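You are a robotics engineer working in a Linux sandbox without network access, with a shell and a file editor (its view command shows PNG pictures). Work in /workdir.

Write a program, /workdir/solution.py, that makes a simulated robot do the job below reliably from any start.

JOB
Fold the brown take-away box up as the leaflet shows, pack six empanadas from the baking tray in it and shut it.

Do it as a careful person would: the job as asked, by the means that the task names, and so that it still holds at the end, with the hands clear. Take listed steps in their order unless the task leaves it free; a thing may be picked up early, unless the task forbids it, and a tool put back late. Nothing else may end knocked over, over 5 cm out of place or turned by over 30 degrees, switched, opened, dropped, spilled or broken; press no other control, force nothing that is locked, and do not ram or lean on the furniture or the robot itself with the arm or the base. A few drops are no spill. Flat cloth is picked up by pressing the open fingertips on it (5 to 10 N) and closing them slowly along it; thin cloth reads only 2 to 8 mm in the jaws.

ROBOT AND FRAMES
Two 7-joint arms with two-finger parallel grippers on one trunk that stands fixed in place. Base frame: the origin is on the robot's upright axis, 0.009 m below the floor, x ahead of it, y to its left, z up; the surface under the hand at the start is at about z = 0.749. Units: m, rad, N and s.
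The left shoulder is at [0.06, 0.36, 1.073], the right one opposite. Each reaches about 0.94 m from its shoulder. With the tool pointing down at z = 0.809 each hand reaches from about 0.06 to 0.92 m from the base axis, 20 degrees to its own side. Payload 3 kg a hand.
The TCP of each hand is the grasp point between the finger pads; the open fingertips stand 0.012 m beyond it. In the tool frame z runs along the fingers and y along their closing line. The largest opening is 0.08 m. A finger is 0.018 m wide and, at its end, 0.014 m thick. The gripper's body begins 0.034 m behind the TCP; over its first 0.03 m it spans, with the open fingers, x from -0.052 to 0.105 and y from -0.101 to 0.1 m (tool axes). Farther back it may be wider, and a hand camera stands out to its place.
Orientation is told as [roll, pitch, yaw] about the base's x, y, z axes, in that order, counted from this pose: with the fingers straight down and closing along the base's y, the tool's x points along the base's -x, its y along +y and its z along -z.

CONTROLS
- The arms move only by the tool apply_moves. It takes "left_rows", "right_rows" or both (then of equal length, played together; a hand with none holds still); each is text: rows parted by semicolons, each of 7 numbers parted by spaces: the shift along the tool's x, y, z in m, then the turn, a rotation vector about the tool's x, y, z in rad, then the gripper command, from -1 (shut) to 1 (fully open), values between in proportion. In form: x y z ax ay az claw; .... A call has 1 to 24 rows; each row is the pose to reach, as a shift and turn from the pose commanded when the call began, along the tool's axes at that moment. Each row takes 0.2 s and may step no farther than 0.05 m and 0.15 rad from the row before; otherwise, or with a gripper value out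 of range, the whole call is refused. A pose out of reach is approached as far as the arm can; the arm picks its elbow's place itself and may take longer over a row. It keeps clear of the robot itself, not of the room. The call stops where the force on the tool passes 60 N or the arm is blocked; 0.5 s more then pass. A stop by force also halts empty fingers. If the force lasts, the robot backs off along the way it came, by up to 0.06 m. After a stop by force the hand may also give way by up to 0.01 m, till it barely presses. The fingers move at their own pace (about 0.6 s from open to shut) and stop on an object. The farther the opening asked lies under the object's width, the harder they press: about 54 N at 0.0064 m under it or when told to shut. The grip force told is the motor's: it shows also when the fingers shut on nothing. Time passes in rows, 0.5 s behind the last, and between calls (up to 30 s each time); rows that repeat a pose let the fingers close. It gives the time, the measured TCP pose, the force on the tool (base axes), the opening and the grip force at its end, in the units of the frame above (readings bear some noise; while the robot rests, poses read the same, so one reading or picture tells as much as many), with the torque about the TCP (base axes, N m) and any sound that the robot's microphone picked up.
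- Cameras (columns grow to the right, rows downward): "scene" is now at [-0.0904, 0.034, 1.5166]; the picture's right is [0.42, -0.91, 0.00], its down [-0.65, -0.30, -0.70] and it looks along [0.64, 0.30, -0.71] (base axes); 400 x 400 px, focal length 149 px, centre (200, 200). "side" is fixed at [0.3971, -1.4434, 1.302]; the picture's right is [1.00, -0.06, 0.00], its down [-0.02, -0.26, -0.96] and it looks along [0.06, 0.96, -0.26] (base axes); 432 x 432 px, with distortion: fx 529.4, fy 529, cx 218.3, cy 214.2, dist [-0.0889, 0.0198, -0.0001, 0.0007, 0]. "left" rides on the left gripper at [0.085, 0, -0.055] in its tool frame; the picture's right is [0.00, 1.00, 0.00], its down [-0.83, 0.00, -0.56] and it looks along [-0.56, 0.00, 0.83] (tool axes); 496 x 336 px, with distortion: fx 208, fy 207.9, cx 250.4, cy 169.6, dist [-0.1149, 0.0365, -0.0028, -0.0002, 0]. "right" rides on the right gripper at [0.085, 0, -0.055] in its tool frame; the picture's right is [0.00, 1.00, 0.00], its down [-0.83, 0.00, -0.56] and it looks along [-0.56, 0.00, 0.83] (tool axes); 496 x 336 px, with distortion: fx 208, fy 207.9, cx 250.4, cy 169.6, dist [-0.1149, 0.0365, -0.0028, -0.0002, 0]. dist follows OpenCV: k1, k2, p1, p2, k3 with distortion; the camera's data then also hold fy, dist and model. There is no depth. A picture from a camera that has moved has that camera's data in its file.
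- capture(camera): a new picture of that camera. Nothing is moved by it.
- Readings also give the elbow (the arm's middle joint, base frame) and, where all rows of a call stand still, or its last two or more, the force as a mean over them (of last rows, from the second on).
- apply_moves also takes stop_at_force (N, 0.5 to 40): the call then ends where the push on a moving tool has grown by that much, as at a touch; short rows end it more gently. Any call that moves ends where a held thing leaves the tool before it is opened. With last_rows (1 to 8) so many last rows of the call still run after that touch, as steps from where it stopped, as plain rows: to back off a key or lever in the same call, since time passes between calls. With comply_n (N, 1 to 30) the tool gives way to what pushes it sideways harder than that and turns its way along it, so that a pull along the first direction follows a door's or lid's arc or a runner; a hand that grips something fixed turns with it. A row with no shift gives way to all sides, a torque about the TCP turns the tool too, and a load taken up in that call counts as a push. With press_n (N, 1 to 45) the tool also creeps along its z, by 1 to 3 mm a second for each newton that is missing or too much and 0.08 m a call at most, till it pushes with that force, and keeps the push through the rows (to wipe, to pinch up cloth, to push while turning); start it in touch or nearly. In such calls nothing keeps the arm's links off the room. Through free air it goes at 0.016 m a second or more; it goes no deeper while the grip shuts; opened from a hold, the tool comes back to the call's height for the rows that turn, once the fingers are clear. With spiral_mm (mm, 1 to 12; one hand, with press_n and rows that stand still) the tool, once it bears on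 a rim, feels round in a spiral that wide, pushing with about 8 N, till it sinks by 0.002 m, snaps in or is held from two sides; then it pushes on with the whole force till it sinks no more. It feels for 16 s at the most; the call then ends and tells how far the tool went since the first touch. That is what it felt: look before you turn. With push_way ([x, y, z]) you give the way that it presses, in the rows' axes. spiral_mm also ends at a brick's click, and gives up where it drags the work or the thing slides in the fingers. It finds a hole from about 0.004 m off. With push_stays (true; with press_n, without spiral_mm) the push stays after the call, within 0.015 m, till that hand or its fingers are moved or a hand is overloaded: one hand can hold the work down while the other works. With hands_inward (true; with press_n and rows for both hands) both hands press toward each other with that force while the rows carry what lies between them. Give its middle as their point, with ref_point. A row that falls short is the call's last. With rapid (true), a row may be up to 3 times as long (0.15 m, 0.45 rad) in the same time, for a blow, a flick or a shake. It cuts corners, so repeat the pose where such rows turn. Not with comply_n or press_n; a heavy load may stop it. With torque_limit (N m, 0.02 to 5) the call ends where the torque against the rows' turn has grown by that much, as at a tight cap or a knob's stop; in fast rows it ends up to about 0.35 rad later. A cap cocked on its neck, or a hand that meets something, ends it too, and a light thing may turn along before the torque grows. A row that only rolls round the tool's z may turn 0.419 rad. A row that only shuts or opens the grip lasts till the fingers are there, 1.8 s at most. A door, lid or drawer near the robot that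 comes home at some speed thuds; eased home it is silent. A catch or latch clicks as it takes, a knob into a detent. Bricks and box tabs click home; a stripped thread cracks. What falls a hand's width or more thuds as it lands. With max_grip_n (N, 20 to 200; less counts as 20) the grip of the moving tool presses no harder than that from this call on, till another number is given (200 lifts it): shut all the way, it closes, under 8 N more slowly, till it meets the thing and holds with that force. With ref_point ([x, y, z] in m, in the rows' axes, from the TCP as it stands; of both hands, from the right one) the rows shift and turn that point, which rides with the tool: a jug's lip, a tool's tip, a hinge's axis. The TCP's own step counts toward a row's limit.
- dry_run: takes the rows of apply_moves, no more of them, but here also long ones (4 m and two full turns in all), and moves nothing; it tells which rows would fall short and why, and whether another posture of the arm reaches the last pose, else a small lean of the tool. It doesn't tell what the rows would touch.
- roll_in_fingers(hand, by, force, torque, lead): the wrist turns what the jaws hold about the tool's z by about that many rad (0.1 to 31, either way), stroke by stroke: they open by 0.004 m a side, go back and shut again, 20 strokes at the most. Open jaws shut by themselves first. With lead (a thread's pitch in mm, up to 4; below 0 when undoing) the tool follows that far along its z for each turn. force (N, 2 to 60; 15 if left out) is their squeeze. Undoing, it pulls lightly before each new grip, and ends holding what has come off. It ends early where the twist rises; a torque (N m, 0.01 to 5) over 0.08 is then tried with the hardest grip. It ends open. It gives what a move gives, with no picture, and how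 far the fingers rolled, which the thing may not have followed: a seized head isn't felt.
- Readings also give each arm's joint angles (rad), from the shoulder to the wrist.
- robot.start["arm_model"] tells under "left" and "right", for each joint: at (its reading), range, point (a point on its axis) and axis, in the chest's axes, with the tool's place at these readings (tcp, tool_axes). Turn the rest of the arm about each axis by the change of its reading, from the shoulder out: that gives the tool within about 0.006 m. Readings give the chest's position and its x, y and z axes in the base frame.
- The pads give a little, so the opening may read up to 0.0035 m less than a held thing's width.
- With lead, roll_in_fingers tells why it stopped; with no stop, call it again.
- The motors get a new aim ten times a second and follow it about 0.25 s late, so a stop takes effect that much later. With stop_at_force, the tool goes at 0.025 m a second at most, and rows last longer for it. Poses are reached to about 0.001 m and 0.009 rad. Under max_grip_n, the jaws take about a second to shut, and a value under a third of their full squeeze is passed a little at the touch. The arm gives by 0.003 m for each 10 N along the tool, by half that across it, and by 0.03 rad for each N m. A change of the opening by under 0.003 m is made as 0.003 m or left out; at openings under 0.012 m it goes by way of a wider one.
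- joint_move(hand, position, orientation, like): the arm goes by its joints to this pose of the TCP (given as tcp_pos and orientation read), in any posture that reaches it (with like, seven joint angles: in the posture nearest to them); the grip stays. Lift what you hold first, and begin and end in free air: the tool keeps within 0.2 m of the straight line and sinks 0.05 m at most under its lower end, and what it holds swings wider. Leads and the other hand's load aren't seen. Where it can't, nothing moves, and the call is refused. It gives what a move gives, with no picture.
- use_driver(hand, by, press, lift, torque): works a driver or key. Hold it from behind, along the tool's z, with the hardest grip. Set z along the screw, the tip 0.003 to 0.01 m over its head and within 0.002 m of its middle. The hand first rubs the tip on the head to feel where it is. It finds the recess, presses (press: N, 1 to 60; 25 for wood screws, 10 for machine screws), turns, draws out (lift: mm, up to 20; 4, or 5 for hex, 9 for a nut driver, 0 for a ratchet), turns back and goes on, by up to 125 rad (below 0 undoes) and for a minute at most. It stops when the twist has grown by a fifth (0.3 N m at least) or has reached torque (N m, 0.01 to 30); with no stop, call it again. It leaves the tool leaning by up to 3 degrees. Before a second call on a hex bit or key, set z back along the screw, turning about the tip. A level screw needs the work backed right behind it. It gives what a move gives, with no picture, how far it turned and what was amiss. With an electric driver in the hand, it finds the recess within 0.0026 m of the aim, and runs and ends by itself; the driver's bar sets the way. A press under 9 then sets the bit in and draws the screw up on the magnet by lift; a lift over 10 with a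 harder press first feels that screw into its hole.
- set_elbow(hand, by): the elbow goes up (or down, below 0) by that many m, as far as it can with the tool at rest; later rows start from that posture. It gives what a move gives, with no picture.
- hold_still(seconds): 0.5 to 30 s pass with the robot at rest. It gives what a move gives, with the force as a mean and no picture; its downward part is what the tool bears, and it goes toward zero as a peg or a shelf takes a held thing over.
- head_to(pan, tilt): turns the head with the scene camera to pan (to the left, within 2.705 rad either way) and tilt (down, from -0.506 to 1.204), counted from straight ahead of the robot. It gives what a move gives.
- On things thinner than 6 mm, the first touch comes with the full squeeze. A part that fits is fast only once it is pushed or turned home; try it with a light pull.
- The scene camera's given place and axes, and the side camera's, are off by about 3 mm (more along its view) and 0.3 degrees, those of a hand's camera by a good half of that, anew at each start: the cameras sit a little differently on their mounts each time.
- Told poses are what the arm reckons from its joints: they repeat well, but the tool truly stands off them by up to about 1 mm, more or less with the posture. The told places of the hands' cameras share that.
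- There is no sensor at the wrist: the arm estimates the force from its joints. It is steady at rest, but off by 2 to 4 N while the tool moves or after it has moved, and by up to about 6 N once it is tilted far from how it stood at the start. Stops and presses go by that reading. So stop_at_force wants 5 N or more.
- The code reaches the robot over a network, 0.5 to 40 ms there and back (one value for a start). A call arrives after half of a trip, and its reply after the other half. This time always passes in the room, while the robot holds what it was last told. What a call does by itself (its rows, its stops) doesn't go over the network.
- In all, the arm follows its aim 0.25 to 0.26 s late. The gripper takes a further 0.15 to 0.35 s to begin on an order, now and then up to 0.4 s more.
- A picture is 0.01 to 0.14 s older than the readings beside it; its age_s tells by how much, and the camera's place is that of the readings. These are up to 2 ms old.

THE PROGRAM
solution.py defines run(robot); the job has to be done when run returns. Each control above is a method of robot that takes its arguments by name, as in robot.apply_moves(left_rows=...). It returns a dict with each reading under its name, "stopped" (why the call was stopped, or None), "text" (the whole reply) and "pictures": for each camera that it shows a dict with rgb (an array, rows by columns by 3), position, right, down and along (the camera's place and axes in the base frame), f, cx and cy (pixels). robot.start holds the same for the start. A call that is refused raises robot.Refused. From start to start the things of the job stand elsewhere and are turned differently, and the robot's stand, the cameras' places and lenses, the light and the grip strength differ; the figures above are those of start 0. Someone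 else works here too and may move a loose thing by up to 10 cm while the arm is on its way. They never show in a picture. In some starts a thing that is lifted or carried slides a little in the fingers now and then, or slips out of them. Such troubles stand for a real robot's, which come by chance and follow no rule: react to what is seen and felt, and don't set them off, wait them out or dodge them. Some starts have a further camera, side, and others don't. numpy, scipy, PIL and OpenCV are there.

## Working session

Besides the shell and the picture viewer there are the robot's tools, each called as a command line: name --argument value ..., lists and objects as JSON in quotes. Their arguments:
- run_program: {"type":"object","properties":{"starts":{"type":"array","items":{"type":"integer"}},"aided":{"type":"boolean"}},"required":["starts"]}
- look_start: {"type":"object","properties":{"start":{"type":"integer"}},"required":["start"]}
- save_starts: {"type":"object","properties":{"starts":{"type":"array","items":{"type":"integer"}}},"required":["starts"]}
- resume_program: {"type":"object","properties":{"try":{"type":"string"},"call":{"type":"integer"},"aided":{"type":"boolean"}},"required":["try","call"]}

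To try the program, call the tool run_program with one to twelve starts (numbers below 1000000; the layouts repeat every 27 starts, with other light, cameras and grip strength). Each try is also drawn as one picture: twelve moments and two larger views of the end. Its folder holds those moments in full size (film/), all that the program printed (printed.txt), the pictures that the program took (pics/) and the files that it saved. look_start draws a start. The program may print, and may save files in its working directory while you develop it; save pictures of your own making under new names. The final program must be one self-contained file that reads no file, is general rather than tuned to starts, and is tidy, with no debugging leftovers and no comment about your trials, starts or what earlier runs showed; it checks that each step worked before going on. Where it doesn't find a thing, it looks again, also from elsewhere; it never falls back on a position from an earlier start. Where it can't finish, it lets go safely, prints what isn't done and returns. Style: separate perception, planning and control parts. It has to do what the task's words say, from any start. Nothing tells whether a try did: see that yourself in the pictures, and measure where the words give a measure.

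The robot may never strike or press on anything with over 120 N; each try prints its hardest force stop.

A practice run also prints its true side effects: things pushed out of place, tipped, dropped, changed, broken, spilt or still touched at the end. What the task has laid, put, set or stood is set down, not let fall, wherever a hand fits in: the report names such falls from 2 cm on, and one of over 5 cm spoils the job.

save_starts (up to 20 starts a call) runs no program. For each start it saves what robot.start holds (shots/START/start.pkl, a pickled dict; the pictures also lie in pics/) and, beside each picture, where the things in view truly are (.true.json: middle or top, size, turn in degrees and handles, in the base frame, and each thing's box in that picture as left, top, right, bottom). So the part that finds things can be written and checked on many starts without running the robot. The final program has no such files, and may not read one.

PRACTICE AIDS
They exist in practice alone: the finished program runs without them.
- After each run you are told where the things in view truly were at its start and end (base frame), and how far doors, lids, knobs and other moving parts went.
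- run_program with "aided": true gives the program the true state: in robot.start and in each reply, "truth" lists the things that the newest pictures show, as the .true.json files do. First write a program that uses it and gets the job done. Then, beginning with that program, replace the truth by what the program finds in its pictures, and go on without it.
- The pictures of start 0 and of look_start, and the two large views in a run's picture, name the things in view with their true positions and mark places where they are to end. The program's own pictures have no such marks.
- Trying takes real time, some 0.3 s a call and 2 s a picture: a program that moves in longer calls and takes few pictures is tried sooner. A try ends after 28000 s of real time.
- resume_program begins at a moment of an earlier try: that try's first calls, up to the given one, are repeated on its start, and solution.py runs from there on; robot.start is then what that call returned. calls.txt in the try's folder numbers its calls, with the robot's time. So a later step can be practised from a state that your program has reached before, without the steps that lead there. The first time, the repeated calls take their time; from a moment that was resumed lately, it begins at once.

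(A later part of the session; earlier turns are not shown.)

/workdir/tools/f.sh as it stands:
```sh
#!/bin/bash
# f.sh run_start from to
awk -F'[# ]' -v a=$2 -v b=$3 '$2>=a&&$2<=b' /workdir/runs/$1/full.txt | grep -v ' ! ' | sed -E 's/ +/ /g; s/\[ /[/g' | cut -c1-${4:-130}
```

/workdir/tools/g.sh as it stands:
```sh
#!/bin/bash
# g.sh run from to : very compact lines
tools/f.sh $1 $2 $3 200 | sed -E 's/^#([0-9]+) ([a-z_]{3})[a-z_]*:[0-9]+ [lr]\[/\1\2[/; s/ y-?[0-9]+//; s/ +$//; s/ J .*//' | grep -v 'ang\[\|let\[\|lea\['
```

run_program --starts '[12,14,15,16,18,21]' --aided true

```text
start 12: the program ran to its end; ended at 2057 s after 1384 calls; force stops 1, the hardest at 60 N; side effects: none; picture: runs/082_start12/film.png
truly, at the start (base frame, m): brown take-away box middle [0.526, -0.425, 0.75], turned 136.0 degrees; empanada middle [0.8, -0.093, 0.764], turned -136.0 degrees; brown take-away box inside top [0.525, -0.426, 0.751], turned 136.0 degrees; empanada middle [0.819, 0.036, 0.764], turned -135.0 degrees; empanada middle [0.744, -0.032, 0.764], turned -143.0 degrees; empanada middle [0.67, -0.1, 0.764], turned -134.0 degrees; empanada middle [0.874, -0.025, 0.764], turned -140.0 degrees; empanada middle [0.725, -0.161, 0.764], turned -141.0 degrees; brown take-away box right side middle [0.43, -0.333, 0.75], turned to 0.0 degrees (shut 90.0, open 0.0); brown take-away box front wall middle [0.617, -0.33, 0.75], turned to -0.0 degrees (shut 90.0, open 0.0); brown take-away box right front ear middle [0.522, -0.238, 0.75], turned to -0.0 degrees (shut 90.0, open 0.0); brown take-away box wall top middle [0.637, -0.309, 0.75], turned to -0.0 degrees (shut 90.0, open 0.0); brown take-away box inner wall middle [0.657, -0.288,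 0.75], turned to -0.0 degrees (shut 90.0, open 0.0); brown take-away box back wall middle [0.434, -0.52, 0.75], turned to -0.0 degrees (shut 90.0, open 0.0); brown take-away box left side middle [0.621, -0.517, 0.75], turned to 0.0 degrees (shut 90.0, open 0.0); brown take-away box right back ear middle [0.339, -0.428, 0.75], turned to 0.0 degrees (shut 90.0, open 0.0)
truly, at the end (base frame, m): brown take-away box middle [0.454, -0.308, 0.75], turned 172.0 degrees; empanada middle [0.494, -0.385, 0.762], turned 175.0 degrees; brown take-away box inside top [0.454, -0.31, 0.751], turned 172.0 degrees; empanada middle [0.509, -0.259, 0.762], turned 174.0 degrees; empanada middle [0.503, -0.32, 0.762], turned 172.0 degrees; empanada middle [0.404, -0.371, 0.762], turned 178.0 degrees; empanada middle [0.413, -0.243, 0.762], turned 172.0 degrees; empanada middle [0.41, -0.309, 0.762], turned 173.0 degrees; brown take-away box left lid wing middle [0.529, -0.585, 0.767], turned to 57.1 degrees (shut 90.0, open 0.0); brown take-away box lid middle [0.417, -0.565, 0.75], turned to -0.0 degrees (shut 90.0, open 0.0); brown take-away box left back ear middle [0.517, -0.422, 0.776], turned to 88.8 degrees (shut 90.0, open 0.0); brown take-away box lid flap middle [0.403, -0.668, 0.772], turned to 82.7 degrees (shut 90.0, open 0.0); brown take-away box back wall middle [0.435, -0.439, 0.75], turned to 0.0 degrees (shut 90.0, open 0.0); brown take-away box right lid wing middle [0.305, -0.553, 0.768], turned to 58.2 degrees (shut 90.0, open 0.0); brown take-away box right back ear middle [0.362, -0.399, 0.776], turned to 89.3 degrees (shut 90.0, open 0.0); brown take-away box left side middle [0.56, -0.324, 0.776], turned to 88.9 degrees (shut 90.0, open 0.0)
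truly, parts that move: brown take-away box right side turns from 90 (shut) to 0 (open) degrees: 0 at the start, 0 to 139.1 on the way, 88.9 at the end; brown take-away box front wall turns from 90 (shut) to 0 (open) degrees: -0 at the start, -0.1 to 91.6 on the way, 89.5 at the end; brown take-away box right front ear turns from 90 (shut) to 0 (open) degrees: -0 at the start, -6.5 to 151.8 on the way, 89.6 at the end; brown take-away box wall top turns from 90 (shut) to 0 (open) degrees: -0 at the start, -2.3 to 84.5 on the way, 83.1 at the end; brown take-away box inner wall turns from 90 (shut) to 0 (open) degrees: -0 at the start, -0 to 135.1 on the way, 96.1 at the end; brown take-away box back wall turns from 90 (shut) to 0 (open) degrees: -0 at the start, -0.4 to 0.1 on the way, 0 at the end; brown take-away box left side turns from 90 (shut) to 0 (open) degrees: 0 at the start, 0 to 136.4 on the way, 88.9 at the end; brown take-away box right back ear turns from 90 (shut) to 0 (open) degrees: 0 at the start, -6.5 to 155.6 on the way, 89.3 at the end

start 14: the program ran to its end; ended at 1503 s after 1035 calls; force stops 0; side effects: none; picture: runs/082_start14/film.png
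truly, at the start (base frame, m): brown take-away box middle [0.583, -0.088, 0.747], turned 170.0 degrees; empanada middle [0.703, 0.361, 0.762], turned -37.0 degrees; brown take-away box inside top [0.583, -0.089, 0.748], turned 170.0 degrees; empanada middle [0.786, 0.295, 0.762], turned -42.0 degrees; empanada middle [0.65, 0.295, 0.762], turned -44.0 degrees; empanada middle [0.62, 0.428, 0.762], turned -41.0 degrees; empanada middle [0.567, 0.362, 0.762], turned -36.0 degrees; empanada middle [0.733, 0.229, 0.762], turned -35.0 degrees; brown take-away box front wall middle [0.607, 0.042, 0.747], turned to -0.0 degrees (shut 90.0, open 0.0); brown take-away box wall top middle [0.612, 0.071, 0.747], turned to -0.0 degrees (shut 90.0, open 0.0); brown take-away box left side middle [0.713, -0.112, 0.747], turned to 0.0 degrees (shut 90.0, open 0.0); brown take-away box left front ear middle [0.737, 0.018, 0.747], turned to -0.0 degrees (shut 90.0, open 0.0); brown take-away box inner wall middle [0.617, 0.099, 0.747], turned to -0.0 degrees (shut 90.0, open 0.0); brown take-away box right side middle [0.453, -0.064, 0.747], turned to 0.0 degrees (shut 90.0, open 0.0); brown take-away box right front ear middle [0.477, 0.066, 0.747], turned to -0.0 degrees (shut 90.0, open 0.0); brown take-away box back wall middle [0.559, -0.218, 0.747], turned to -0.0 degrees (shut 90.0, open 0.0)
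truly, at the end (base frame, m): brown take-away box middle [0.622, -0.059, 0.747], turned 174.0 degrees; empanada middle [0.663, -0.137, 0.76], turned -5.0 degrees; brown take-away box inside top [0.622, -0.06, 0.748], turned 174.0 degrees; empanada middle [0.675, -0.004, 0.76], turned 1.0 degrees; empanada middle [0.669, -0.069, 0.76], turned -5.0 degrees; empanada middle [0.564, -0.127, 0.76], turned -5.0 degrees; empanada middle [0.578, 0.006, 0.76], turned -1.0 degrees; empanada middle [0.571, -0.059, 0.76], turned -4.0 degrees; brown take-away box right back ear middle [0.534, -0.153, 0.773], turned to 90.0 degrees (shut 90.0, open 0.0); brown take-away box right front ear middle [0.555, 0.051, 0.773], turned to 89.6 degrees (shut 90.0, open 0.0); brown take-away box back wall middle [0.611, -0.164, 0.773], turned to 90.4 degrees (shut 90.0, open 0.0); brown take-away box right side middle [0.516, -0.048, 0.773], turned to 89.7 degrees (shut 90.0, open 0.0); brown take-away box right lid wing middle [0.519, -0.049, 0.775], turned to 88.0 degrees (shut 90.0, open 0.0); brown take-away box wall top middle [0.632, 0.044, 0.8], turned to 82.6 degrees (shut 90.0, open 0.0); brown take-away box lid middle [0.621, -0.062, 0.796], turned to 91.4 degrees (shut 90.0, open 0.0); brown take-away box front wall middle [0.632, 0.047, 0.773], turned to 89.5 degrees (shut 90.0, open 0.0)
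truly, parts that move: brown take-away box front wall turns from 90 (shut) to 0 (open) degrees: -0 at the start, -0.1 to 91.9 on the way, 89.5 at the end; brown take-away box wall top turns from 90 (shut) to 0 (open) degrees: -0 at the start, -0.2 to 84.1 on the way, 82.6 at the end; brown take-away box left side turns from 90 (shut) to 0 (open) degrees: 0 at the start, 0 to 136.6 on the way, 89.4 at the end; brown take-away box left front ear turns from 90 (shut) to 0 (open) degrees: -0 at the start, -2 to 151.9 on the way, 89.6 at the end; brown take-away box inner wall turns from 90 (shut) to 0 (open) degrees: -0 at the start, -0 to 127.7 on the way, 96.6 at the end; brown take-away box right side turns from 90 (shut) to 0 (open) degrees: 0 at the start, 0 to 137.2 on the way, 89.7 at the end; brown take-away box right front ear turns from 90 (shut) to 0 (open) degrees: -0 at the start, -2.9 to 154.5 on the way, 89.6 at the end; brown take-away box back wall turns from 90 (shut) to 0 (open) degrees: -0 at the start, -1.7 to 90.5 on the way, 90.4 at the end

start 15: the program ran to its end; ended at 1483 s after 1017 calls; force stops 1, the hardest at 60 N; side effects: none; picture: runs/082_start15/film.png
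truly, at the start (base frame, m): brown take-away box middle [0.606, 0.083, 0.734], turned -179.0 degrees; empanada middle [0.667, 0.531, 0.749], turned 0.0 degrees; brown take-away box inside top [0.606, 0.082, 0.736], turned -179.0 degrees; empanada middle [0.779, 0.527, 0.749], turned -5.0 degrees; empanada middle [0.776, 0.446, 0.749], turned 2.0 degrees; empanada middle [0.664, 0.45, 0.749], turned -7.0 degrees; empanada middle [0.554, 0.535, 0.749], turned -4.0 degrees; empanada middle [0.551, 0.454, 0.749], turned 1.0 degrees; brown take-away box right side middle [0.473, 0.081, 0.734], turned to 0.0 degrees (shut 90.0, open 0.0); brown take-away box right back ear middle [0.475, -0.05, 0.734], turned to 0.0 degrees (shut 90.0, open 0.0); brown take-away box back wall middle [0.608, -0.049, 0.734], turned to -0.0 degrees (shut 90.0, open 0.0); brown take-away box right front ear middle [0.472, 0.213, 0.734], turned to -0.0 degrees (shut 90.0, open 0.0); brown take-away box right lid wing middle [0.486, -0.182, 0.734], turned to 0.0 degrees (shut 90.0, open 0.0); brown take-away box front wall middle [0.604, 0.215, 0.734], turned to -0.0 degrees (shut 90.0, open 0.0); brown take-away box lid middle [0.609, -0.176, 0.734], turned to 0.0 degrees (shut 90.0, open 0.0); baking tray middle [0.665, 0.491, 0.737], turned 88.0 degrees
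truly, at the end (base frame, m): brown take-away box middle [0.627, -0.038, 0.734], turned 178.0 degrees; empanada middle [0.674, -0.112, 0.748], turned 2.0 degrees; brown take-away box inside top [0.627, -0.04, 0.736], turned 178.0 degrees; empanada middle [0.677, 0.022, 0.748], turned -4.0 degrees; empanada middle [0.674, -0.045, 0.748], turned -1.0 degrees; empanada middle [0.574, -0.107, 0.748], turned -2.0 degrees; empanada middle [0.582, 0.027, 0.748], turned -4.0 degrees; empanada middle [0.576, -0.041, 0.748], turned -1.0 degrees; brown take-away box right back ear middle [0.545, -0.138, 0.761], turned to 90.0 degrees (shut 90.0, open 0.0); brown take-away box right front ear middle [0.554, 0.067, 0.761], turned to 89.6 degrees (shut 90.0, open 0.0); brown take-away box back wall middle [0.622, -0.144, 0.761], turned to 90.5 degrees (shut 90.0, open 0.0); brown take-away box wall top middle [0.631, 0.065, 0.787], turned to 84.0 degrees (shut 90.0, open 0.0); brown take-away box right lid wing middle [0.524, -0.035, 0.763], turned to 88.0 degrees (shut 90.0, open 0.0); brown take-away box right side middle [0.52, -0.034, 0.761], turned to 89.8 degrees (shut 90.0, open 0.0); brown take-away box front wall middle [0.631, 0.067, 0.761], turned to 89.5 degrees (shut 90.0, open 0.0); brown take-away box inner wall middle [0.631, 0.061, 0.762], turned to 95.2 degrees (shut 90.0, open 0.0)
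truly, parts that move: brown take-away box right side turns from 90 (shut) to 0 (open) degrees: 0 at the start, 0 to 135.7 on the way, 89.8 at the end; brown take-away box right back ear turns from 90 (shut) to 0 (open) degrees: 0 at the start, -0.5 to 155.6 on the way, 90 at the end; brown take-away box back wall turns from 90 (shut) to 0 (open) degrees: -0 at the start, -1.1 to 90.5 on the way, 90.5 at the end; brown take-away box right front ear turns from 90 (shut) to 0 (open) degrees: -0 at the start, -0.5 to 152.1 on the way, 89.6 at the end; brown take-away box right lid wing turns from 90 (shut) to 0 (open) degrees: 0 at the start, 0 to 104.8 on the way, 88 at the end; brown take-away box front wall turns from 90 (shut) to 0 (open) degrees: -0 at the start, -0.1 to 93.1 on the way, 89.5 at the end; brown take-away box lid turns from 90 (shut) to 0 (open) degrees: 0 at the start, -1.8 to 91.1 on the way, 91.1 at the end; brown take-away box inner wall turns from 90 (shut) to 0 (open) degrees: -0 at the start, -0 to 128.8 on the way, 95.2 at the end

start 16: the program ran to its end; ended at 2065 s after 1295 calls; force stops 0; side effects: none; picture: runs/082_start16/film.png
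truly, at the start (base frame, m): brown take-away box middle [0.571, -0.07, 0.736], turned -169.0 degrees; empanada middle [0.551, 0.429, 0.749], turned -60.0 degrees; brown take-away box inside top [0.571, -0.071, 0.737], turned -169.0 degrees; empanada middle [0.651, 0.236, 0.749], turned -59.0 degrees; empanada middle [0.601, 0.333, 0.749], turned -68.0 degrees; empanada middle [0.621, 0.465, 0.749], turned -65.0 degrees; empanada middle [0.671, 0.369, 0.749], turned -61.0 degrees; empanada middle [0.721, 0.272, 0.749], turned -66.0 degrees; brown take-away box front wall middle [0.546, 0.06, 0.736], turned to -0.0 degrees (shut 90.0, open 0.0); brown take-away box left side middle [0.701, -0.045, 0.736], turned to 0.0 degrees (shut 90.0, open 0.0); brown take-away box wall top middle [0.54, 0.089, 0.736], turned to -0.0 degrees (shut 90.0, open 0.0); brown take-away box left front ear middle [0.676, 0.085, 0.736], turned to -0.0 degrees (shut 90.0, open 0.0); brown take-away box right side middle [0.44, -0.095, 0.736], turned to 0.0 degrees (shut 90.0, open 0.0); brown take-away box inner wall middle [0.535, 0.117, 0.736], turned to -0.0 degrees (shut 90.0, open 0.0); brown take-away box back wall middle [0.596, -0.199, 0.736], turned to -0.0 degrees (shut 90.0, open 0.0); brown take-away box right front ear middle [0.416, 0.035, 0.736], turned to -0.0 degrees (shut 90.0, open 0.0)
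truly, at the end (base frame, m): brown take-away box middle [0.572, -0.083, 0.736], turned -165.0 degrees; empanada middle [0.639, -0.144, 0.748], turned 16.0 degrees; brown take-away box inside top [0.573, -0.084, 0.737], turned -165.0 degrees; empanada middle [0.602, -0.011, 0.748], turned 17.0 degrees; empanada middle [0.621, -0.075, 0.748], turned 16.0 degrees; empanada middle [0.544, -0.171, 0.748], turned 22.0 degrees; empanada middle [0.508, -0.035, 0.748], turned -166.0 degrees; empanada middle [0.526, -0.101, 0.748], turned 17.0 degrees; brown take-away box right back ear middle [0.525, -0.202, 0.762], turned to 90.0 degrees (shut 90.0, open 0.0); brown take-away box wall top middle [0.545, 0.017, 0.789], turned to 81.5 degrees (shut 90.0, open 0.0); brown take-away box back wall middle [0.6, -0.184, 0.762], turned to 90.4 degrees (shut 90.0, open 0.0); brown take-away box right lid wing middle [0.473, -0.111, 0.764], turned to 88.0 degrees (shut 90.0, open 0.0); brown take-away box right side middle [0.47, -0.111, 0.762], turned to 89.5 degrees (shut 90.0, open 0.0); brown take-away box front wall middle [0.544, 0.019, 0.762], turned to 89.5 degrees (shut 90.0, open 0.0); brown take-away box inner wall middle [0.546, 0.013, 0.763], turned to 97.7 degrees (shut 90.0, open 0.0); brown take-away box lid flap middle [0.547, 0.011, 0.76], turned to 89.0 degrees (shut 90.0, open 0.0)
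truly, parts that move: brown take-away box front wall turns from 90 (shut) to 0 (open) degrees: -0 at the start, -0.1 to 92.5 on the way, 89.5 at the end; brown take-away box left side turns from 90 (shut) to 0 (open) degrees: 0 at the start, 0 to 136.7 on the way, 89.4 at the end; brown take-away box wall top turns from 90 (shut) to 0 (open) degrees: -0 at the start, -2.4 to 83.5 on the way, 81.5 at the end; brown take-away box left front ear turns from 90 (shut) to 0 (open) degrees: -0 at the start, -2.2 to 152.2 on the way, 89.6 at the end; brown take-away box right side turns from 90 (shut) to 0 (open) degrees: 0 at the start, 0 to 140.3 on the way, 89.5 at the end; brown take-away box inner wall turns from 90 (shut) to 0 (open) degrees: -0 at the start, -0 to 127.5 on the way, 97.7 at the end; brown take-away box back wall turns from 90 (shut) to 0 (open) degrees: -0 at the start, -0.6 to 90.5 on the way, 90.4 at the end; brown take-away box right front ear turns from 90 (shut) to 0 (open) degrees: -0 at the start, -8.9 to 153 on the way, 89.6 at the end

start 18: the program ran to its end; ended at 1422 s after 989 calls; force stops 0; side effects: none; picture: runs/082_start18/film.png
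truly, at the start (base frame, m): brown take-away box middle [0.539, 0.033, 0.747], turned 162.0 degrees; empanada middle [0.586, 0.366, 0.761], turned -133.0 degrees; brown take-away box inside top [0.538, 0.031, 0.749], turned 162.0 degrees; empanada middle [0.662, 0.581, 0.761], turned -127.0 degrees; empanada middle [0.525, 0.417, 0.761], turned -126.0 degrees; empanada middle [0.654, 0.447, 0.761], turned -128.0 degrees; empanada middle [0.723, 0.529, 0.761], turned -132.0 degrees; empanada middle [0.593, 0.499, 0.761], turned -135.0 degrees; baking tray middle [0.624, 0.473, 0.75], turned -40.0 degrees; brown take-away box right side middle [0.413, 0.074, 0.747], turned to 0.0 degrees (shut 90.0, open 0.0); brown take-away box right front ear middle [0.454, 0.199, 0.747], turned to -0.0 degrees (shut 90.0, open 0.0); brown take-away box front wall middle [0.58, 0.158, 0.747], turned to -0.0 degrees (shut 90.0, open 0.0); brown take-away box wall top middle [0.589, 0.186, 0.747], turned to -0.0 degrees (shut 90.0, open 0.0); brown take-away box inner wall middle [0.598, 0.213, 0.747], turned to -0.0 degrees (shut 90.0, open 0.0); brown take-away box right back ear middle [0.372, -0.051, 0.747], turned to 0.0 degrees (shut 90.0, open 0.0); brown take-away box back wall middle [0.498, -0.093, 0.747], turned to -0.0 degrees (shut 90.0, open 0.0)
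truly, at the end (base frame, m): brown take-away box middle [0.572, 0.034, 0.747], turned 167.0 degrees; empanada middle [0.608, -0.044, 0.76], turned 171.0 degrees; brown take-away box inside top [0.572, 0.033, 0.749], turned 167.0 degrees; empanada middle [0.634, 0.084, 0.76], turned 167.0 degrees; empanada middle [0.618, 0.018, 0.76], turned 168.0 degrees; empanada middle [0.509, -0.022, 0.76], turned 167.0 degrees; empanada middle [0.54, 0.106, 0.76], turned 166.0 degrees; empanada middle [0.524, 0.04, 0.76], turned 165.0 degrees; brown take-away box right front ear middle [0.52, 0.152, 0.774], turned to 89.6 degrees (shut 90.0, open 0.0); brown take-away box wall top middle [0.595, 0.135, 0.8], turned to 87.9 degrees (shut 90.0, open 0.0); brown take-away box right lid wing middle [0.472, 0.057, 0.775], turned to 88.1 degrees (shut 90.0, open 0.0); brown take-away box right side middle [0.469, 0.058, 0.774], turned to 89.9 degrees (shut 90.0, open 0.0); brown take-away box right back ear middle [0.473, -0.048, 0.773], turned to 90.0 degrees (shut 90.0, open 0.0); brown take-away box front wall middle [0.596, 0.137, 0.774], turned to 89.5 degrees (shut 90.0, open 0.0); brown take-away box inner wall middle [0.594, 0.131, 0.774], turned to 91.3 degrees (shut 90.0, open 0.0); brown take-away box back wall middle [0.548, -0.068, 0.774], turned to 90.5 degrees (shut 90.0, open 0.0)
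truly, parts that move: brown take-away box right side turns from 90 (shut) to 0 (open) degrees: 0 at the start, 0 to 136.1 on the way, 89.9 at the end; brown take-away box right front ear turns from 90 (shut) to 0 (open) degrees: -0 at the start, -1.1 to 152.4 on the way, 89.6 at the end; brown take-away box front wall turns from 90 (shut) to 0 (open) degrees: -0 at the start, -0.1 to 92.6 on the way, 89.5 at the end; brown take-away box wall top turns from 90 (shut) to 0 (open) degrees: -0 at the start, -2.3 to 88.5 on the way, 87.9 at the end; brown take-away box inner wall turns from 90 (shut) to 0 (open) degrees: -0 at the start, -0 to 131 on the way, 91.3 at the end; brown take-away box right back ear turns from 90 (shut) to 0 (open) degrees: 0 at the start, -1.1 to 153 on the way, 90 at the end; brown take-away box back wall turns from 90 (shut) to 0 (open) degrees: -0 at the start, -2.2 to 90.5 on the way, 90.5 at the end; brown take-away box right lid wing turns from 90 (shut) to 0 (open) degrees: 0 at the start, 0 to 105.2 on the way, 88.1 at the end

start 21: the program ran to its end; ended at 1999 s after 1233 calls; force stops 0; side effects: none; picture: runs/082_start21/film.png
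truly, at the start (base frame, m): brown take-away box middle [0.606, 0.156, 0.739], turned -162.0 degrees; empanada middle [0.677, 0.636, 0.753], turned 13.0 degrees; brown take-away box inside top [0.606, 0.155, 0.74], turned -162.0 degrees; empanada middle [0.57, 0.605, 0.753], turned 18.0 degrees; empanada middle [0.699, 0.562, 0.753], turned 20.0 degrees; empanada middle [0.591, 0.53, 0.753], turned 11.0 degrees; empanada middle [0.462, 0.573, 0.753], turned 14.0 degrees; empanada middle [0.484, 0.499, 0.753], turned 19.0 degrees; brown take-away box right back ear middle [0.519, -0.009, 0.739], turned to 0.0 degrees (shut 90.0, open 0.0); brown take-away box back wall middle [0.646, 0.03, 0.739], turned to -0.0 degrees (shut 90.0, open 0.0); brown take-away box right side middle [0.479, 0.116, 0.739], turned to 0.0 degrees (shut 90.0, open 0.0); baking tray middle [0.581, 0.568, 0.742], turned 106.0 degrees; brown take-away box right lid wing middle [0.567, -0.132, 0.739], turned to 0.0 degrees (shut 90.0, open 0.0); brown take-away box lid middle [0.684, -0.091, 0.739], turned to 0.0 degrees (shut 90.0, open 0.0); brown take-away box left back ear middle [0.772, 0.071, 0.739], turned to 0.0 degrees (shut 90.0, open 0.0); brown take-away box left side middle [0.732, 0.196, 0.739], turned to 0.0 degrees (shut 90.0, open 0.0)
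truly, at the end (base frame, m): brown take-away box middle [0.509, 0.084, 0.739], turned -167.0 degrees; empanada middle [0.569, 0.03, 0.751], turned 15.0 degrees; brown take-away box inside top [0.509, 0.083, 0.74], turned -167.0 degrees; empanada middle [0.539, 0.148, 0.751], turned 14.0 degrees; empanada middle [0.552, 0.089, 0.751], turned 15.0 degrees; empanada middle [0.479, 0.007, 0.751], turned 19.0 degrees; empanada middle [0.45, 0.126, 0.751], turned 17.0 degrees; empanada middle [0.466, 0.069, 0.751], turned 16.0 degrees; brown take-away box wall top middle [0.485, 0.184, 0.791], turned to 83.9 degrees (shut 90.0, open 0.0); brown take-away box front wall middle [0.484, 0.187, 0.765], turned to 89.5 degrees (shut 90.0, open 0.0); brown take-away box inner wall middle [0.485, 0.181, 0.766], turned to 95.2 degrees (shut 90.0, open 0.0); brown take-away box lid flap middle [0.486, 0.178, 0.764], turned to 89.3 degrees (shut 90.0, open 0.0); brown take-away box right front ear middle [0.41, 0.166, 0.765], turned to 89.6 degrees (shut 90.0, open 0.0); brown take-away box left front ear middle [0.56, 0.202, 0.765], turned to 89.6 degrees (shut 90.0, open 0.0); brown take-away box lid middle [0.51, 0.08, 0.789], turned to 91.0 degrees (shut 90.0, open 0.0); brown take-away box right back ear middle [0.457, -0.034, 0.765], turned to 90.0 degrees (shut 90.0, open 0.0)
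truly, parts that move: brown take-away box right back ear turns from 90 (shut) to 0 (open) degrees: 0 at the start, -11.3 to 153.1 on the way, 90 at the end; brown take-away box back wall turns from 90 (shut) to 0 (open) degrees: -0 at the start, -0.8 to 90.5 on the way, 90.4 at the end; brown take-away box right side turns from 90 (shut) to 0 (open) degrees: 0 at the start, 0 to 141.4 on the way, 89.3 at the end; brown take-away box right lid wing turns from 90 (shut) to 0 (open) degrees: 0 at the start, 0 to 105.7 on the way, 88 at the end; brown take-away box lid turns from 90 (shut) to 0 (open) degrees: 0 at the start, -2.2 to 91 on the way, 91 at the end; brown take-away box left back ear turns from 90 (shut) to 0 (open) degrees: 0 at the start, -0.3 to 152.5 on the way, 90 at the end; brown take-away box left side turns from 90 (shut) to 0 (open) degrees: 0 at the start, 0 to 135.5 on the way, 89.5 at the end; brown take-away box inner wall turns from 90 (shut) to 0 (open) degrees: -0 at the start, -0 to 138.7 on the way, 95.2 at the end
```

```bash
cd /workdir; tools/l.sh 6 | cut -c1-620
```

```text
--- 082_start12
1.0000 d[0 0 0] y0  |#8side,-1 1 12 !#66:jog:60N 10 33 79 |#152side,1 slid [ 0.46 -0.32] -8  -0 10 33 80 |#300ears,1 slid [ 0.48 -0.26] 2  |#334ears,-1 |#360 slid [ 0.46 -0.32] -8  2 16 34 74 |#522front
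#524 look 0.92 d[-1  5  0] y0
#530 look 0.88 d[-1  5  0] y0 slid [ 0.45 -0.32] -7 ~~ CLICK#565 92 |#570wing,-1 0 11 37 57 |#696wing,1 1 12 42 54 |#828flap -2 11 42 83 |#959pack in0(1)+ in1(2)+ in2 in2+ in3+ in4
#1093 pick False r0.86 W44.4 w37.4 g0.1 z9.9 in4
#1126 pick False r0.88 W43.3 w39.9 g0.0 z10.1 in4
#1152 pick False r0.83 W45.6 w43.4 g2.4 z8.9 in4+ in5 in5
#1229 pick False r0.86 W44.9 w37.7 g0.1 z9.8 in5 in5
#1246 ! pick 1534 right hand out of reach, approached as far as the arm can: row 10 (row 10: the arm is stretched; short by 0.002 m and 0.14 rad)
#1246 TROUBLE in pick a hand fell short of its aim in5 in5
#1260 SAY Trying again to pack the empanadas: only 5 empanadas are in the box in5 in5~
#1316 pick False r0.86 W44.7 w38.2 g1.1 z9.4 in5 in5+ in6
#1360 ! find_next 1490 right hand out of reach, approached as far as the arm can: row 3 (row 3: the arm would meet the other arm; short by 0.039 m and 0.052 rad)
#1360 SAY Trying again to pack the empanadas: a hand fell short of its aim in6
#1381 ! find_next 1490 right hand out of reach, approached as far as the arm can: row 2 (row 2: the arm would meet the other arm; short by 0.004 m and 0.0 rad)
#1381 END a hand fell short of its aim |#1384 end t2057 real1791
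--- 082_start14
1.0000 d[ 0 -1 0] y0  |#8side,1 -2 10 34 77 |#123side,-1 slid [ 0.61 -0.05] -12  -0 11 34 81 |#236ears,1 slid [ 0.60 -0.06] -9  |#270ears,-1 |#296 2 15 35 71 |#422front~~ CLICK#456 91 |#461wing,1 1 13 44 61 |#574wing,-1 0 9 40 61 |#674flap -1 10 40 87 |#787pack in0+ in1+ in2 in2+ in3+ in4~+~~~ in5 in5+ in6 |#970lid 2 -2 bac:13(-0) 2 48,158 90 57 88 87 77; 48,149 90 80 88 88 95; W-:80(88) 88 48,149 90 91 88 88 89; |#1035 end t1502 real1451
--- 082_start15
1.0000 d[-2 -3 1] y0  |#8side,1 1 10 34 78 |#116side,-1 slid [ 0.62 -0.03] -4  1 10 !#169:jog:60N 10 33 81 |#238ears,1 |#264ears,-1 |#290 3 15 32 70 |#407front~~~ CLICK#453 91 |#458wing,1 1 11 42 59 |#562wing,-1 1 10 42 57 |#660flap -1 11 40 88 |#763pack slid [ 0.62 -0.04] -4  in0+ in1+ in2 in2+ in3+ in4+ in5 in5+ in6 |#953lid 1 -2 bac:17(-0) -4 44,157 90 58 88 87 78; 43,155 90 80 88 87 95; 88 88 43,155 90 91 88 88 90; |#1017 end t1482 real1424
--- 082_start16
1.0000 d[-2 0 1] y0  |#8side,-1 -1 8 30 81 |#156side,1 1 13 14 36 79 |#327ears,1 |#353ears,-1 |#379 1 13 31 68 |#532front~~ CLICK#578 88 |#583wing,-1 0 8 36 60 |#713wing,1 1 12 40 61 |#844flap -1 11 43 86 |#981pack in0~~~~+ in1~+ in2 in2~~+ in3~~+ in4~~+ in5 in5~~~~+ in6 |#1233lid 2 -2 bac:19(0) -5 48,158 90 56 88 87 76; 46,149 90 80 88 88 95; fla:78(89) W-:81(88) 88 46,149 90 91 88 88 89; |#1295 end t2063 real2120
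--- 082_start18
1.0000 d[1 1 0] y0  |#8side,1 -0 11 34 77 |#115side,-1 slid [0.57 0.03] -11  -1 9 31 80 |#228ears,1 |#254ears,-1 |#280 2 13 34 72 |#397front~ CLICK#431 91 |#436wing,1 1 12 43 59 |#541wing,-1 1 11 40 61 |#639flap -1 9 40 87 |#739pack in0+ in1+ in2 in2+ in3+ in4+ in5 in5+ in6 |#926lid 2 -3 bac:18(-0) -4 48,159 90 58 88 87 80; 48,161 90 80 88 87 96; 83 88 48,161 90 91 88 88 89; |#989 end t1421 real1349
--- 082_start21
1.0000 d[-1 -1 0] y0  |#8side,-1 -2 8 30 81 |#142side,1 slid [0.53 0.08] 10 
#154 look 0.93 d[-2  5  0] y0 S+ -1(1) 10 33 79 |#294ears,1 |#322ears,-1 |#349 1 12 29 75 |#508front~~ CLICK#540 92 |#545wing,-1 2 9 38 61 |#680wing,1 -1 7 39 58 |#811flap -0 11 41 81 |#945pack in0~+~ in1
#990 pick False r0.46 W42.1 w49.0 g0.0 z27.1 in1+ in2 in2+ in3~+~ in4+ in5 in5~+ in6 |#1166lid 1 -2 bac:18(0) -4 44,159 90 57 87 88 75; 43,157 90 79 87 88 96; 85 88 43,157 90 91 88 88 90; |#1233 end t1998 real1990
```

```bash
cd /workdir && tools/g.sh 082_start12 59 68; tools/g.sh 082_start15 162 170; sed -n '/#1080/,$p' runs/082_start12/full.txt | grep -E ' (pick|look_clos)' | sed -E 's/ +/ /g; s/ e0.*//' | cut -c1-130 | head -48; grep -o "in .*T:.*" runs/082_start12/log.txt | tail -1
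```

```text
59mov[-116 0 150] t0.1 F[1 -1 -1] w79.7/0.0 g0
#60 look 0.99 d[-1 0 0] S- 12(12)
61sta[-121 -1 23] t2.9 F[-1 0 0] w79.7/79.0 g0
62sta[-121 1 15] t1.3 F[-3 -5 20] w79.0/79.0 g0 d[0 0 0]
63loa[-121 1 15] t1.1 F[-6 -3 23] w78.7/79.0 g0
64loa[-121 1 14] t0.8 F[-5 -3 25] w78.8/79.0 g0
65jog[-120 1 15] t0.9 F[-5 -4 26] w76.4/75.8 g2
66jog[-118 1 15] t0.4 F[0 0 -1] w76.0/73.4 g0 d[3 0 0]
#164 look 0.98 d[0 -1 1] S- 10(10)
165sta[-122 0 24] t3.1 F[-1 -1 2] w80.0/79.0 g0
166sta[-120 1 16] t1.7 F[-5 -5 20] w79.6/79.0 g0 d[1 -1 1]
167loa[-120 1 16] t1.3 F[-6 -6 24] w79.4/79.0 g0
168jog[-120 1 16] t1.2 F[-5 -5 22] w75.9/76.4 g0 d[1 0 1]
169jog[-118 1 16] t0.9 F[-1 -2 2] w72.9/72.9 g0 d[3 -1 1] S-=10
#1093 pick:1547 r[262 281 22] t-0.1 F[ 0 1 -1] w37.4/38.5 g0 J 0.2 1.0 0.2 1.5 -0.0 0.3 -0.5
#1093 pick False r0.86 W44.4 w37.4 g0.1 z9.9
#1100 look_clos:1510 r[346 311 103] t-5.7 F[1 0 0] w79.6/80.0 g0 J 0.0 1.1 0.5 1.2 -0.7 0.5 -2.7
#1101 look_clos:1510 r[367 323 85] t0.0 F[ 2 -2 0] w79.6/80.0 g0 J -0.1 1.3 0.7 1.1 -0.8 0.4 -3.2
#1104 pick:1534 r[363 323 85] t-0.1 F[-1 3 0] w52.5/52.6 g0 J 0.1 1.2 0.3 1.1 -0.3 0.3 -3.2
#1106 pick:1535 r[368 332 41] t-0.1 F[ 0 0 -1] w52.5/52.6 g0 J 0.2 1.3 0.3 1.0 -0.3 0.3 -3.2
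#1107 pick:1536 r[368 333 19] t-0.1 F[1 0 0] w52.5/52.6 g0 J 0.2 1.4 0.3 0.9 -0.3 0.3 -3.2
#1108 pick:1543 r[367 332 21] t-0.1 F[ 1 -1 -1] w52.5/52.6 g0 J 0.2 1.4 0.3 0.9 -0.3 0.3 -3.3
#1126 pick:1547 r[268 288 22] t-0.1 F[ 0 -1 -1] w39.9/40.8 g0 J 0.2 1.0 0.2 1.6 -0.4 -0.1 -3.1
#1126 pick False r0.88 W43.3 w39.9 g0.0 z10.1
#1135 look_clos:1510 r[330 320 90] t0.1 F[ 1 -2 1] w80.0/80.0 g0 J 0.3 1.1 0.1 1.0 -0.0 0.8 -0.2
#1137 pick:1534 r[332 325 83] t-0.1 F[ 2 -1 -1] w52.9/52.9 g0 J 0.3 1.1 0.1 1.1 -0.0 0.6 -0.3
#1138 pick:1535 r[332 324 44] t0.3 F[-2 1 0] w52.9/52.9 g0 J 0.3 1.2 0.1 1.0 -0.0 0.6 -0.3
#1139 pick:1536 r[333 323 18] t0.0 F[-1 0 0] w52.9/52.9 g0 J 0.3 1.2 0.1 1.0 -0.0 0.6 -0.3
#1140 pick:1543 r[331 324 20] t0.1 F[-1 0 0] w52.9/52.9 g0 J 0.3 1.2 0.1 1.0 -0.0 0.6 -0.3
#1152 pick:1547 r[269 296 21] t0.0 F[ 0 2 -1] w43.4/43.5 g2 J 0.3 1.0 0.1 1.5 -0.0 0.3 -0.3
#1152 pick False r0.83 W45.6 w43.4 g2.4 z8.9
#1159 look_clos:1510 r[272 300 88] t-0.1 F[ 0 1 -1] w80.0/80.0 g0 J 0.4 1.0 0.1 1.1 -0.1 1.0 -0.2
#1161 pick:1534 r[274 301 86] t0.0 F[-1 0 0] w53.0/52.6 g0 J 0.4 1.0 0.1 1.1 -0.1 1.0 -0.2
#1162 pick:1535 r[274 301 44] t0.0 F[1 1 1] w53.0/52.6 g0 J 0.4 1.1 0.1 1.1 -0.1 1.0 -0.2
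#1163 pick:1536 r[275 302 16] t0.0 F[0 2 1] w53.0/52.6 g1 J 0.4 1.2 0.1 1.0 -0.1 1.0 -0.2
#1164 pick:1543 r[274 301 18] t0.0 F[0 1 0] w53.0/52.6 g0 J 0.4 1.1 0.1 1.0 -0.1 1.0 -0.2
#1175 pick True r0.77 W45.3 w43.6 g2.0 z5.7
#1197 look_clos:1510 r[293 355 86] t0.0 F[ 3 -2 1] w79.6/80.0 g0 J 0.4 1.0 0.1 1.2 0.1 0.6 -0.5
#1199 pick:1534 r[295 354 86] t0.0 F[ 1 0 -1] w52.6/52.2 g0 J 0.4 1.0 0.1 1.2 0.1 0.6 -0.6
#1200 pick:1535 r[304 375 44] t-0.2 F[1 1 2] w52.6/52.2 g0 J 0.4 1.2 0.1 0.9 0.1 0.7 -0.5
#1201 pick:1536 r[304 376 18] t0.0 F[0 1 1] w52.6/52.2 g0 J 0.4 1.3 0.1 0.9 0.1 0.7 -0.6
#1202 pick:1543 r[302 374 20] t0.0 F[0 1 1] w52.6/52.2 g0 J 0.4 1.3 0.1 0.9 0.1 0.7 -0.6
#1229 pick:1547 r[265 281 22] t-0.1 F[-1 0 0] w37.7/38.6 g0 J 0.3 1.0 0.2 1.5 0.1 0.4 -0.7
#1229 pick False r0.86 W44.9 w37.7 g0.1 z9.8
#1244 look_clos:1510 r[297 352 88] t-0.2 F[4 0 0] w80.0/80.0 g0 J 0.3 1.0 0.2 1.1 0.0 0.7 -0.6
#1246 pick:1534 r[293 351 85] t-3.1 F[-2 2 0] w80.0/58.0 g0 J 0.4 1.4 0.3 0.4 -0.2 1.3 -1.6
#1246 ! pick 1534 right hand out of reach, approached as far as the arm can: row 10 (row 10: the arm is stretched; short by 0.002 
#1246 TROUBLE in pick a hand fell short of its aim
#1282 look_clos:1510 r[296 353 86] t-0.1 F[ 3 -3 1] w79.6/80.0 g0 J 0.2 1.1 0.3 1.2 -0.2 0.6 -0.3
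#1285 pick:1534 r[296 353 87] t0.1 F[-1 1 -2] w51.6/52.0 g0 J 0.2 1.1 0.3 1.1 -0.1 0.7 -0.6
#1286 pick:1535 r[303 371 43] t-0.3 F[1 0 1] w51.6/52.0 g0 J 0.3 1.2 0.3 0.9 -0.1 0.7 -0.6
#1287 pick:1536 r[304 370 18] t-0.2 F[1 0 0] w51.6/52.0 g0 J 0.3 1.3 0.3 0.9 -0.1 0.7 -0.6
#1288 pick:1543 r[303 370 20] t-0.3 F[1 0 0] w51.6/52.0 g0 J 0.3 1.3 0.3 0.9 -0.1 0.7 -0.6
#1316 pick:1547 r[266 278 21] t0.0 F[ 0 0 -1] w38.2/38.6 g1 J 0.1 1.0 0.3 1.5 -0.1 0.4 -0.7
#1316 pick False r0.86 W44.7 w38.2 g1.1 z9.4
#1331 look_clos:1510 r[278 303 87] t-0.2 F[1 1 0] w80.0/80.0 g0 J 0.2 1.1 0.3 1.0 -0.3 1.1 -0.6
#1334 pick:1534 r[276 302 87] t-0.3 F[ 0 -1 1] w51.0/51.2 g0 J 0.3 1.0 0.2 1.1 -0.2 1.0 -0.7
#1335 pick:1535 r[276 301 43] t0.2 F[0 2 1] w51.0/51.2 g0 J 0.3 1.1 0.2 1.0 -0.2 1.0 -0.7
#1336 pick:1536 r[276 301 16] t0.0 F[0 1 1] w51.0/51.2 g0 J 0.3 1.2 0.2 1.0 -0.2 1.0 -0.7
#1337 pick:1543 r[276 302 18] t0.0 F[-1 1 0] w51.0/51.2 g0 J 0.3 1.2 0.2 1.0 -0.2 1.0 -0.7
#1342 pick True r0.78 W43.9 w43.4 g2.1 z6.1
in (45,57 y0) (47,-3 y-2) (-40,-67 y5) (47,-69 y0) (-45,-6 y0) (-56,60 y-3) T: (50,-70,13 y-176) (47,57,13 y-177) (50,-4,13 y-179) (-41,-69,13 y-173) (-50,59,13 y-179) (-44,-6,13 y-178)
```

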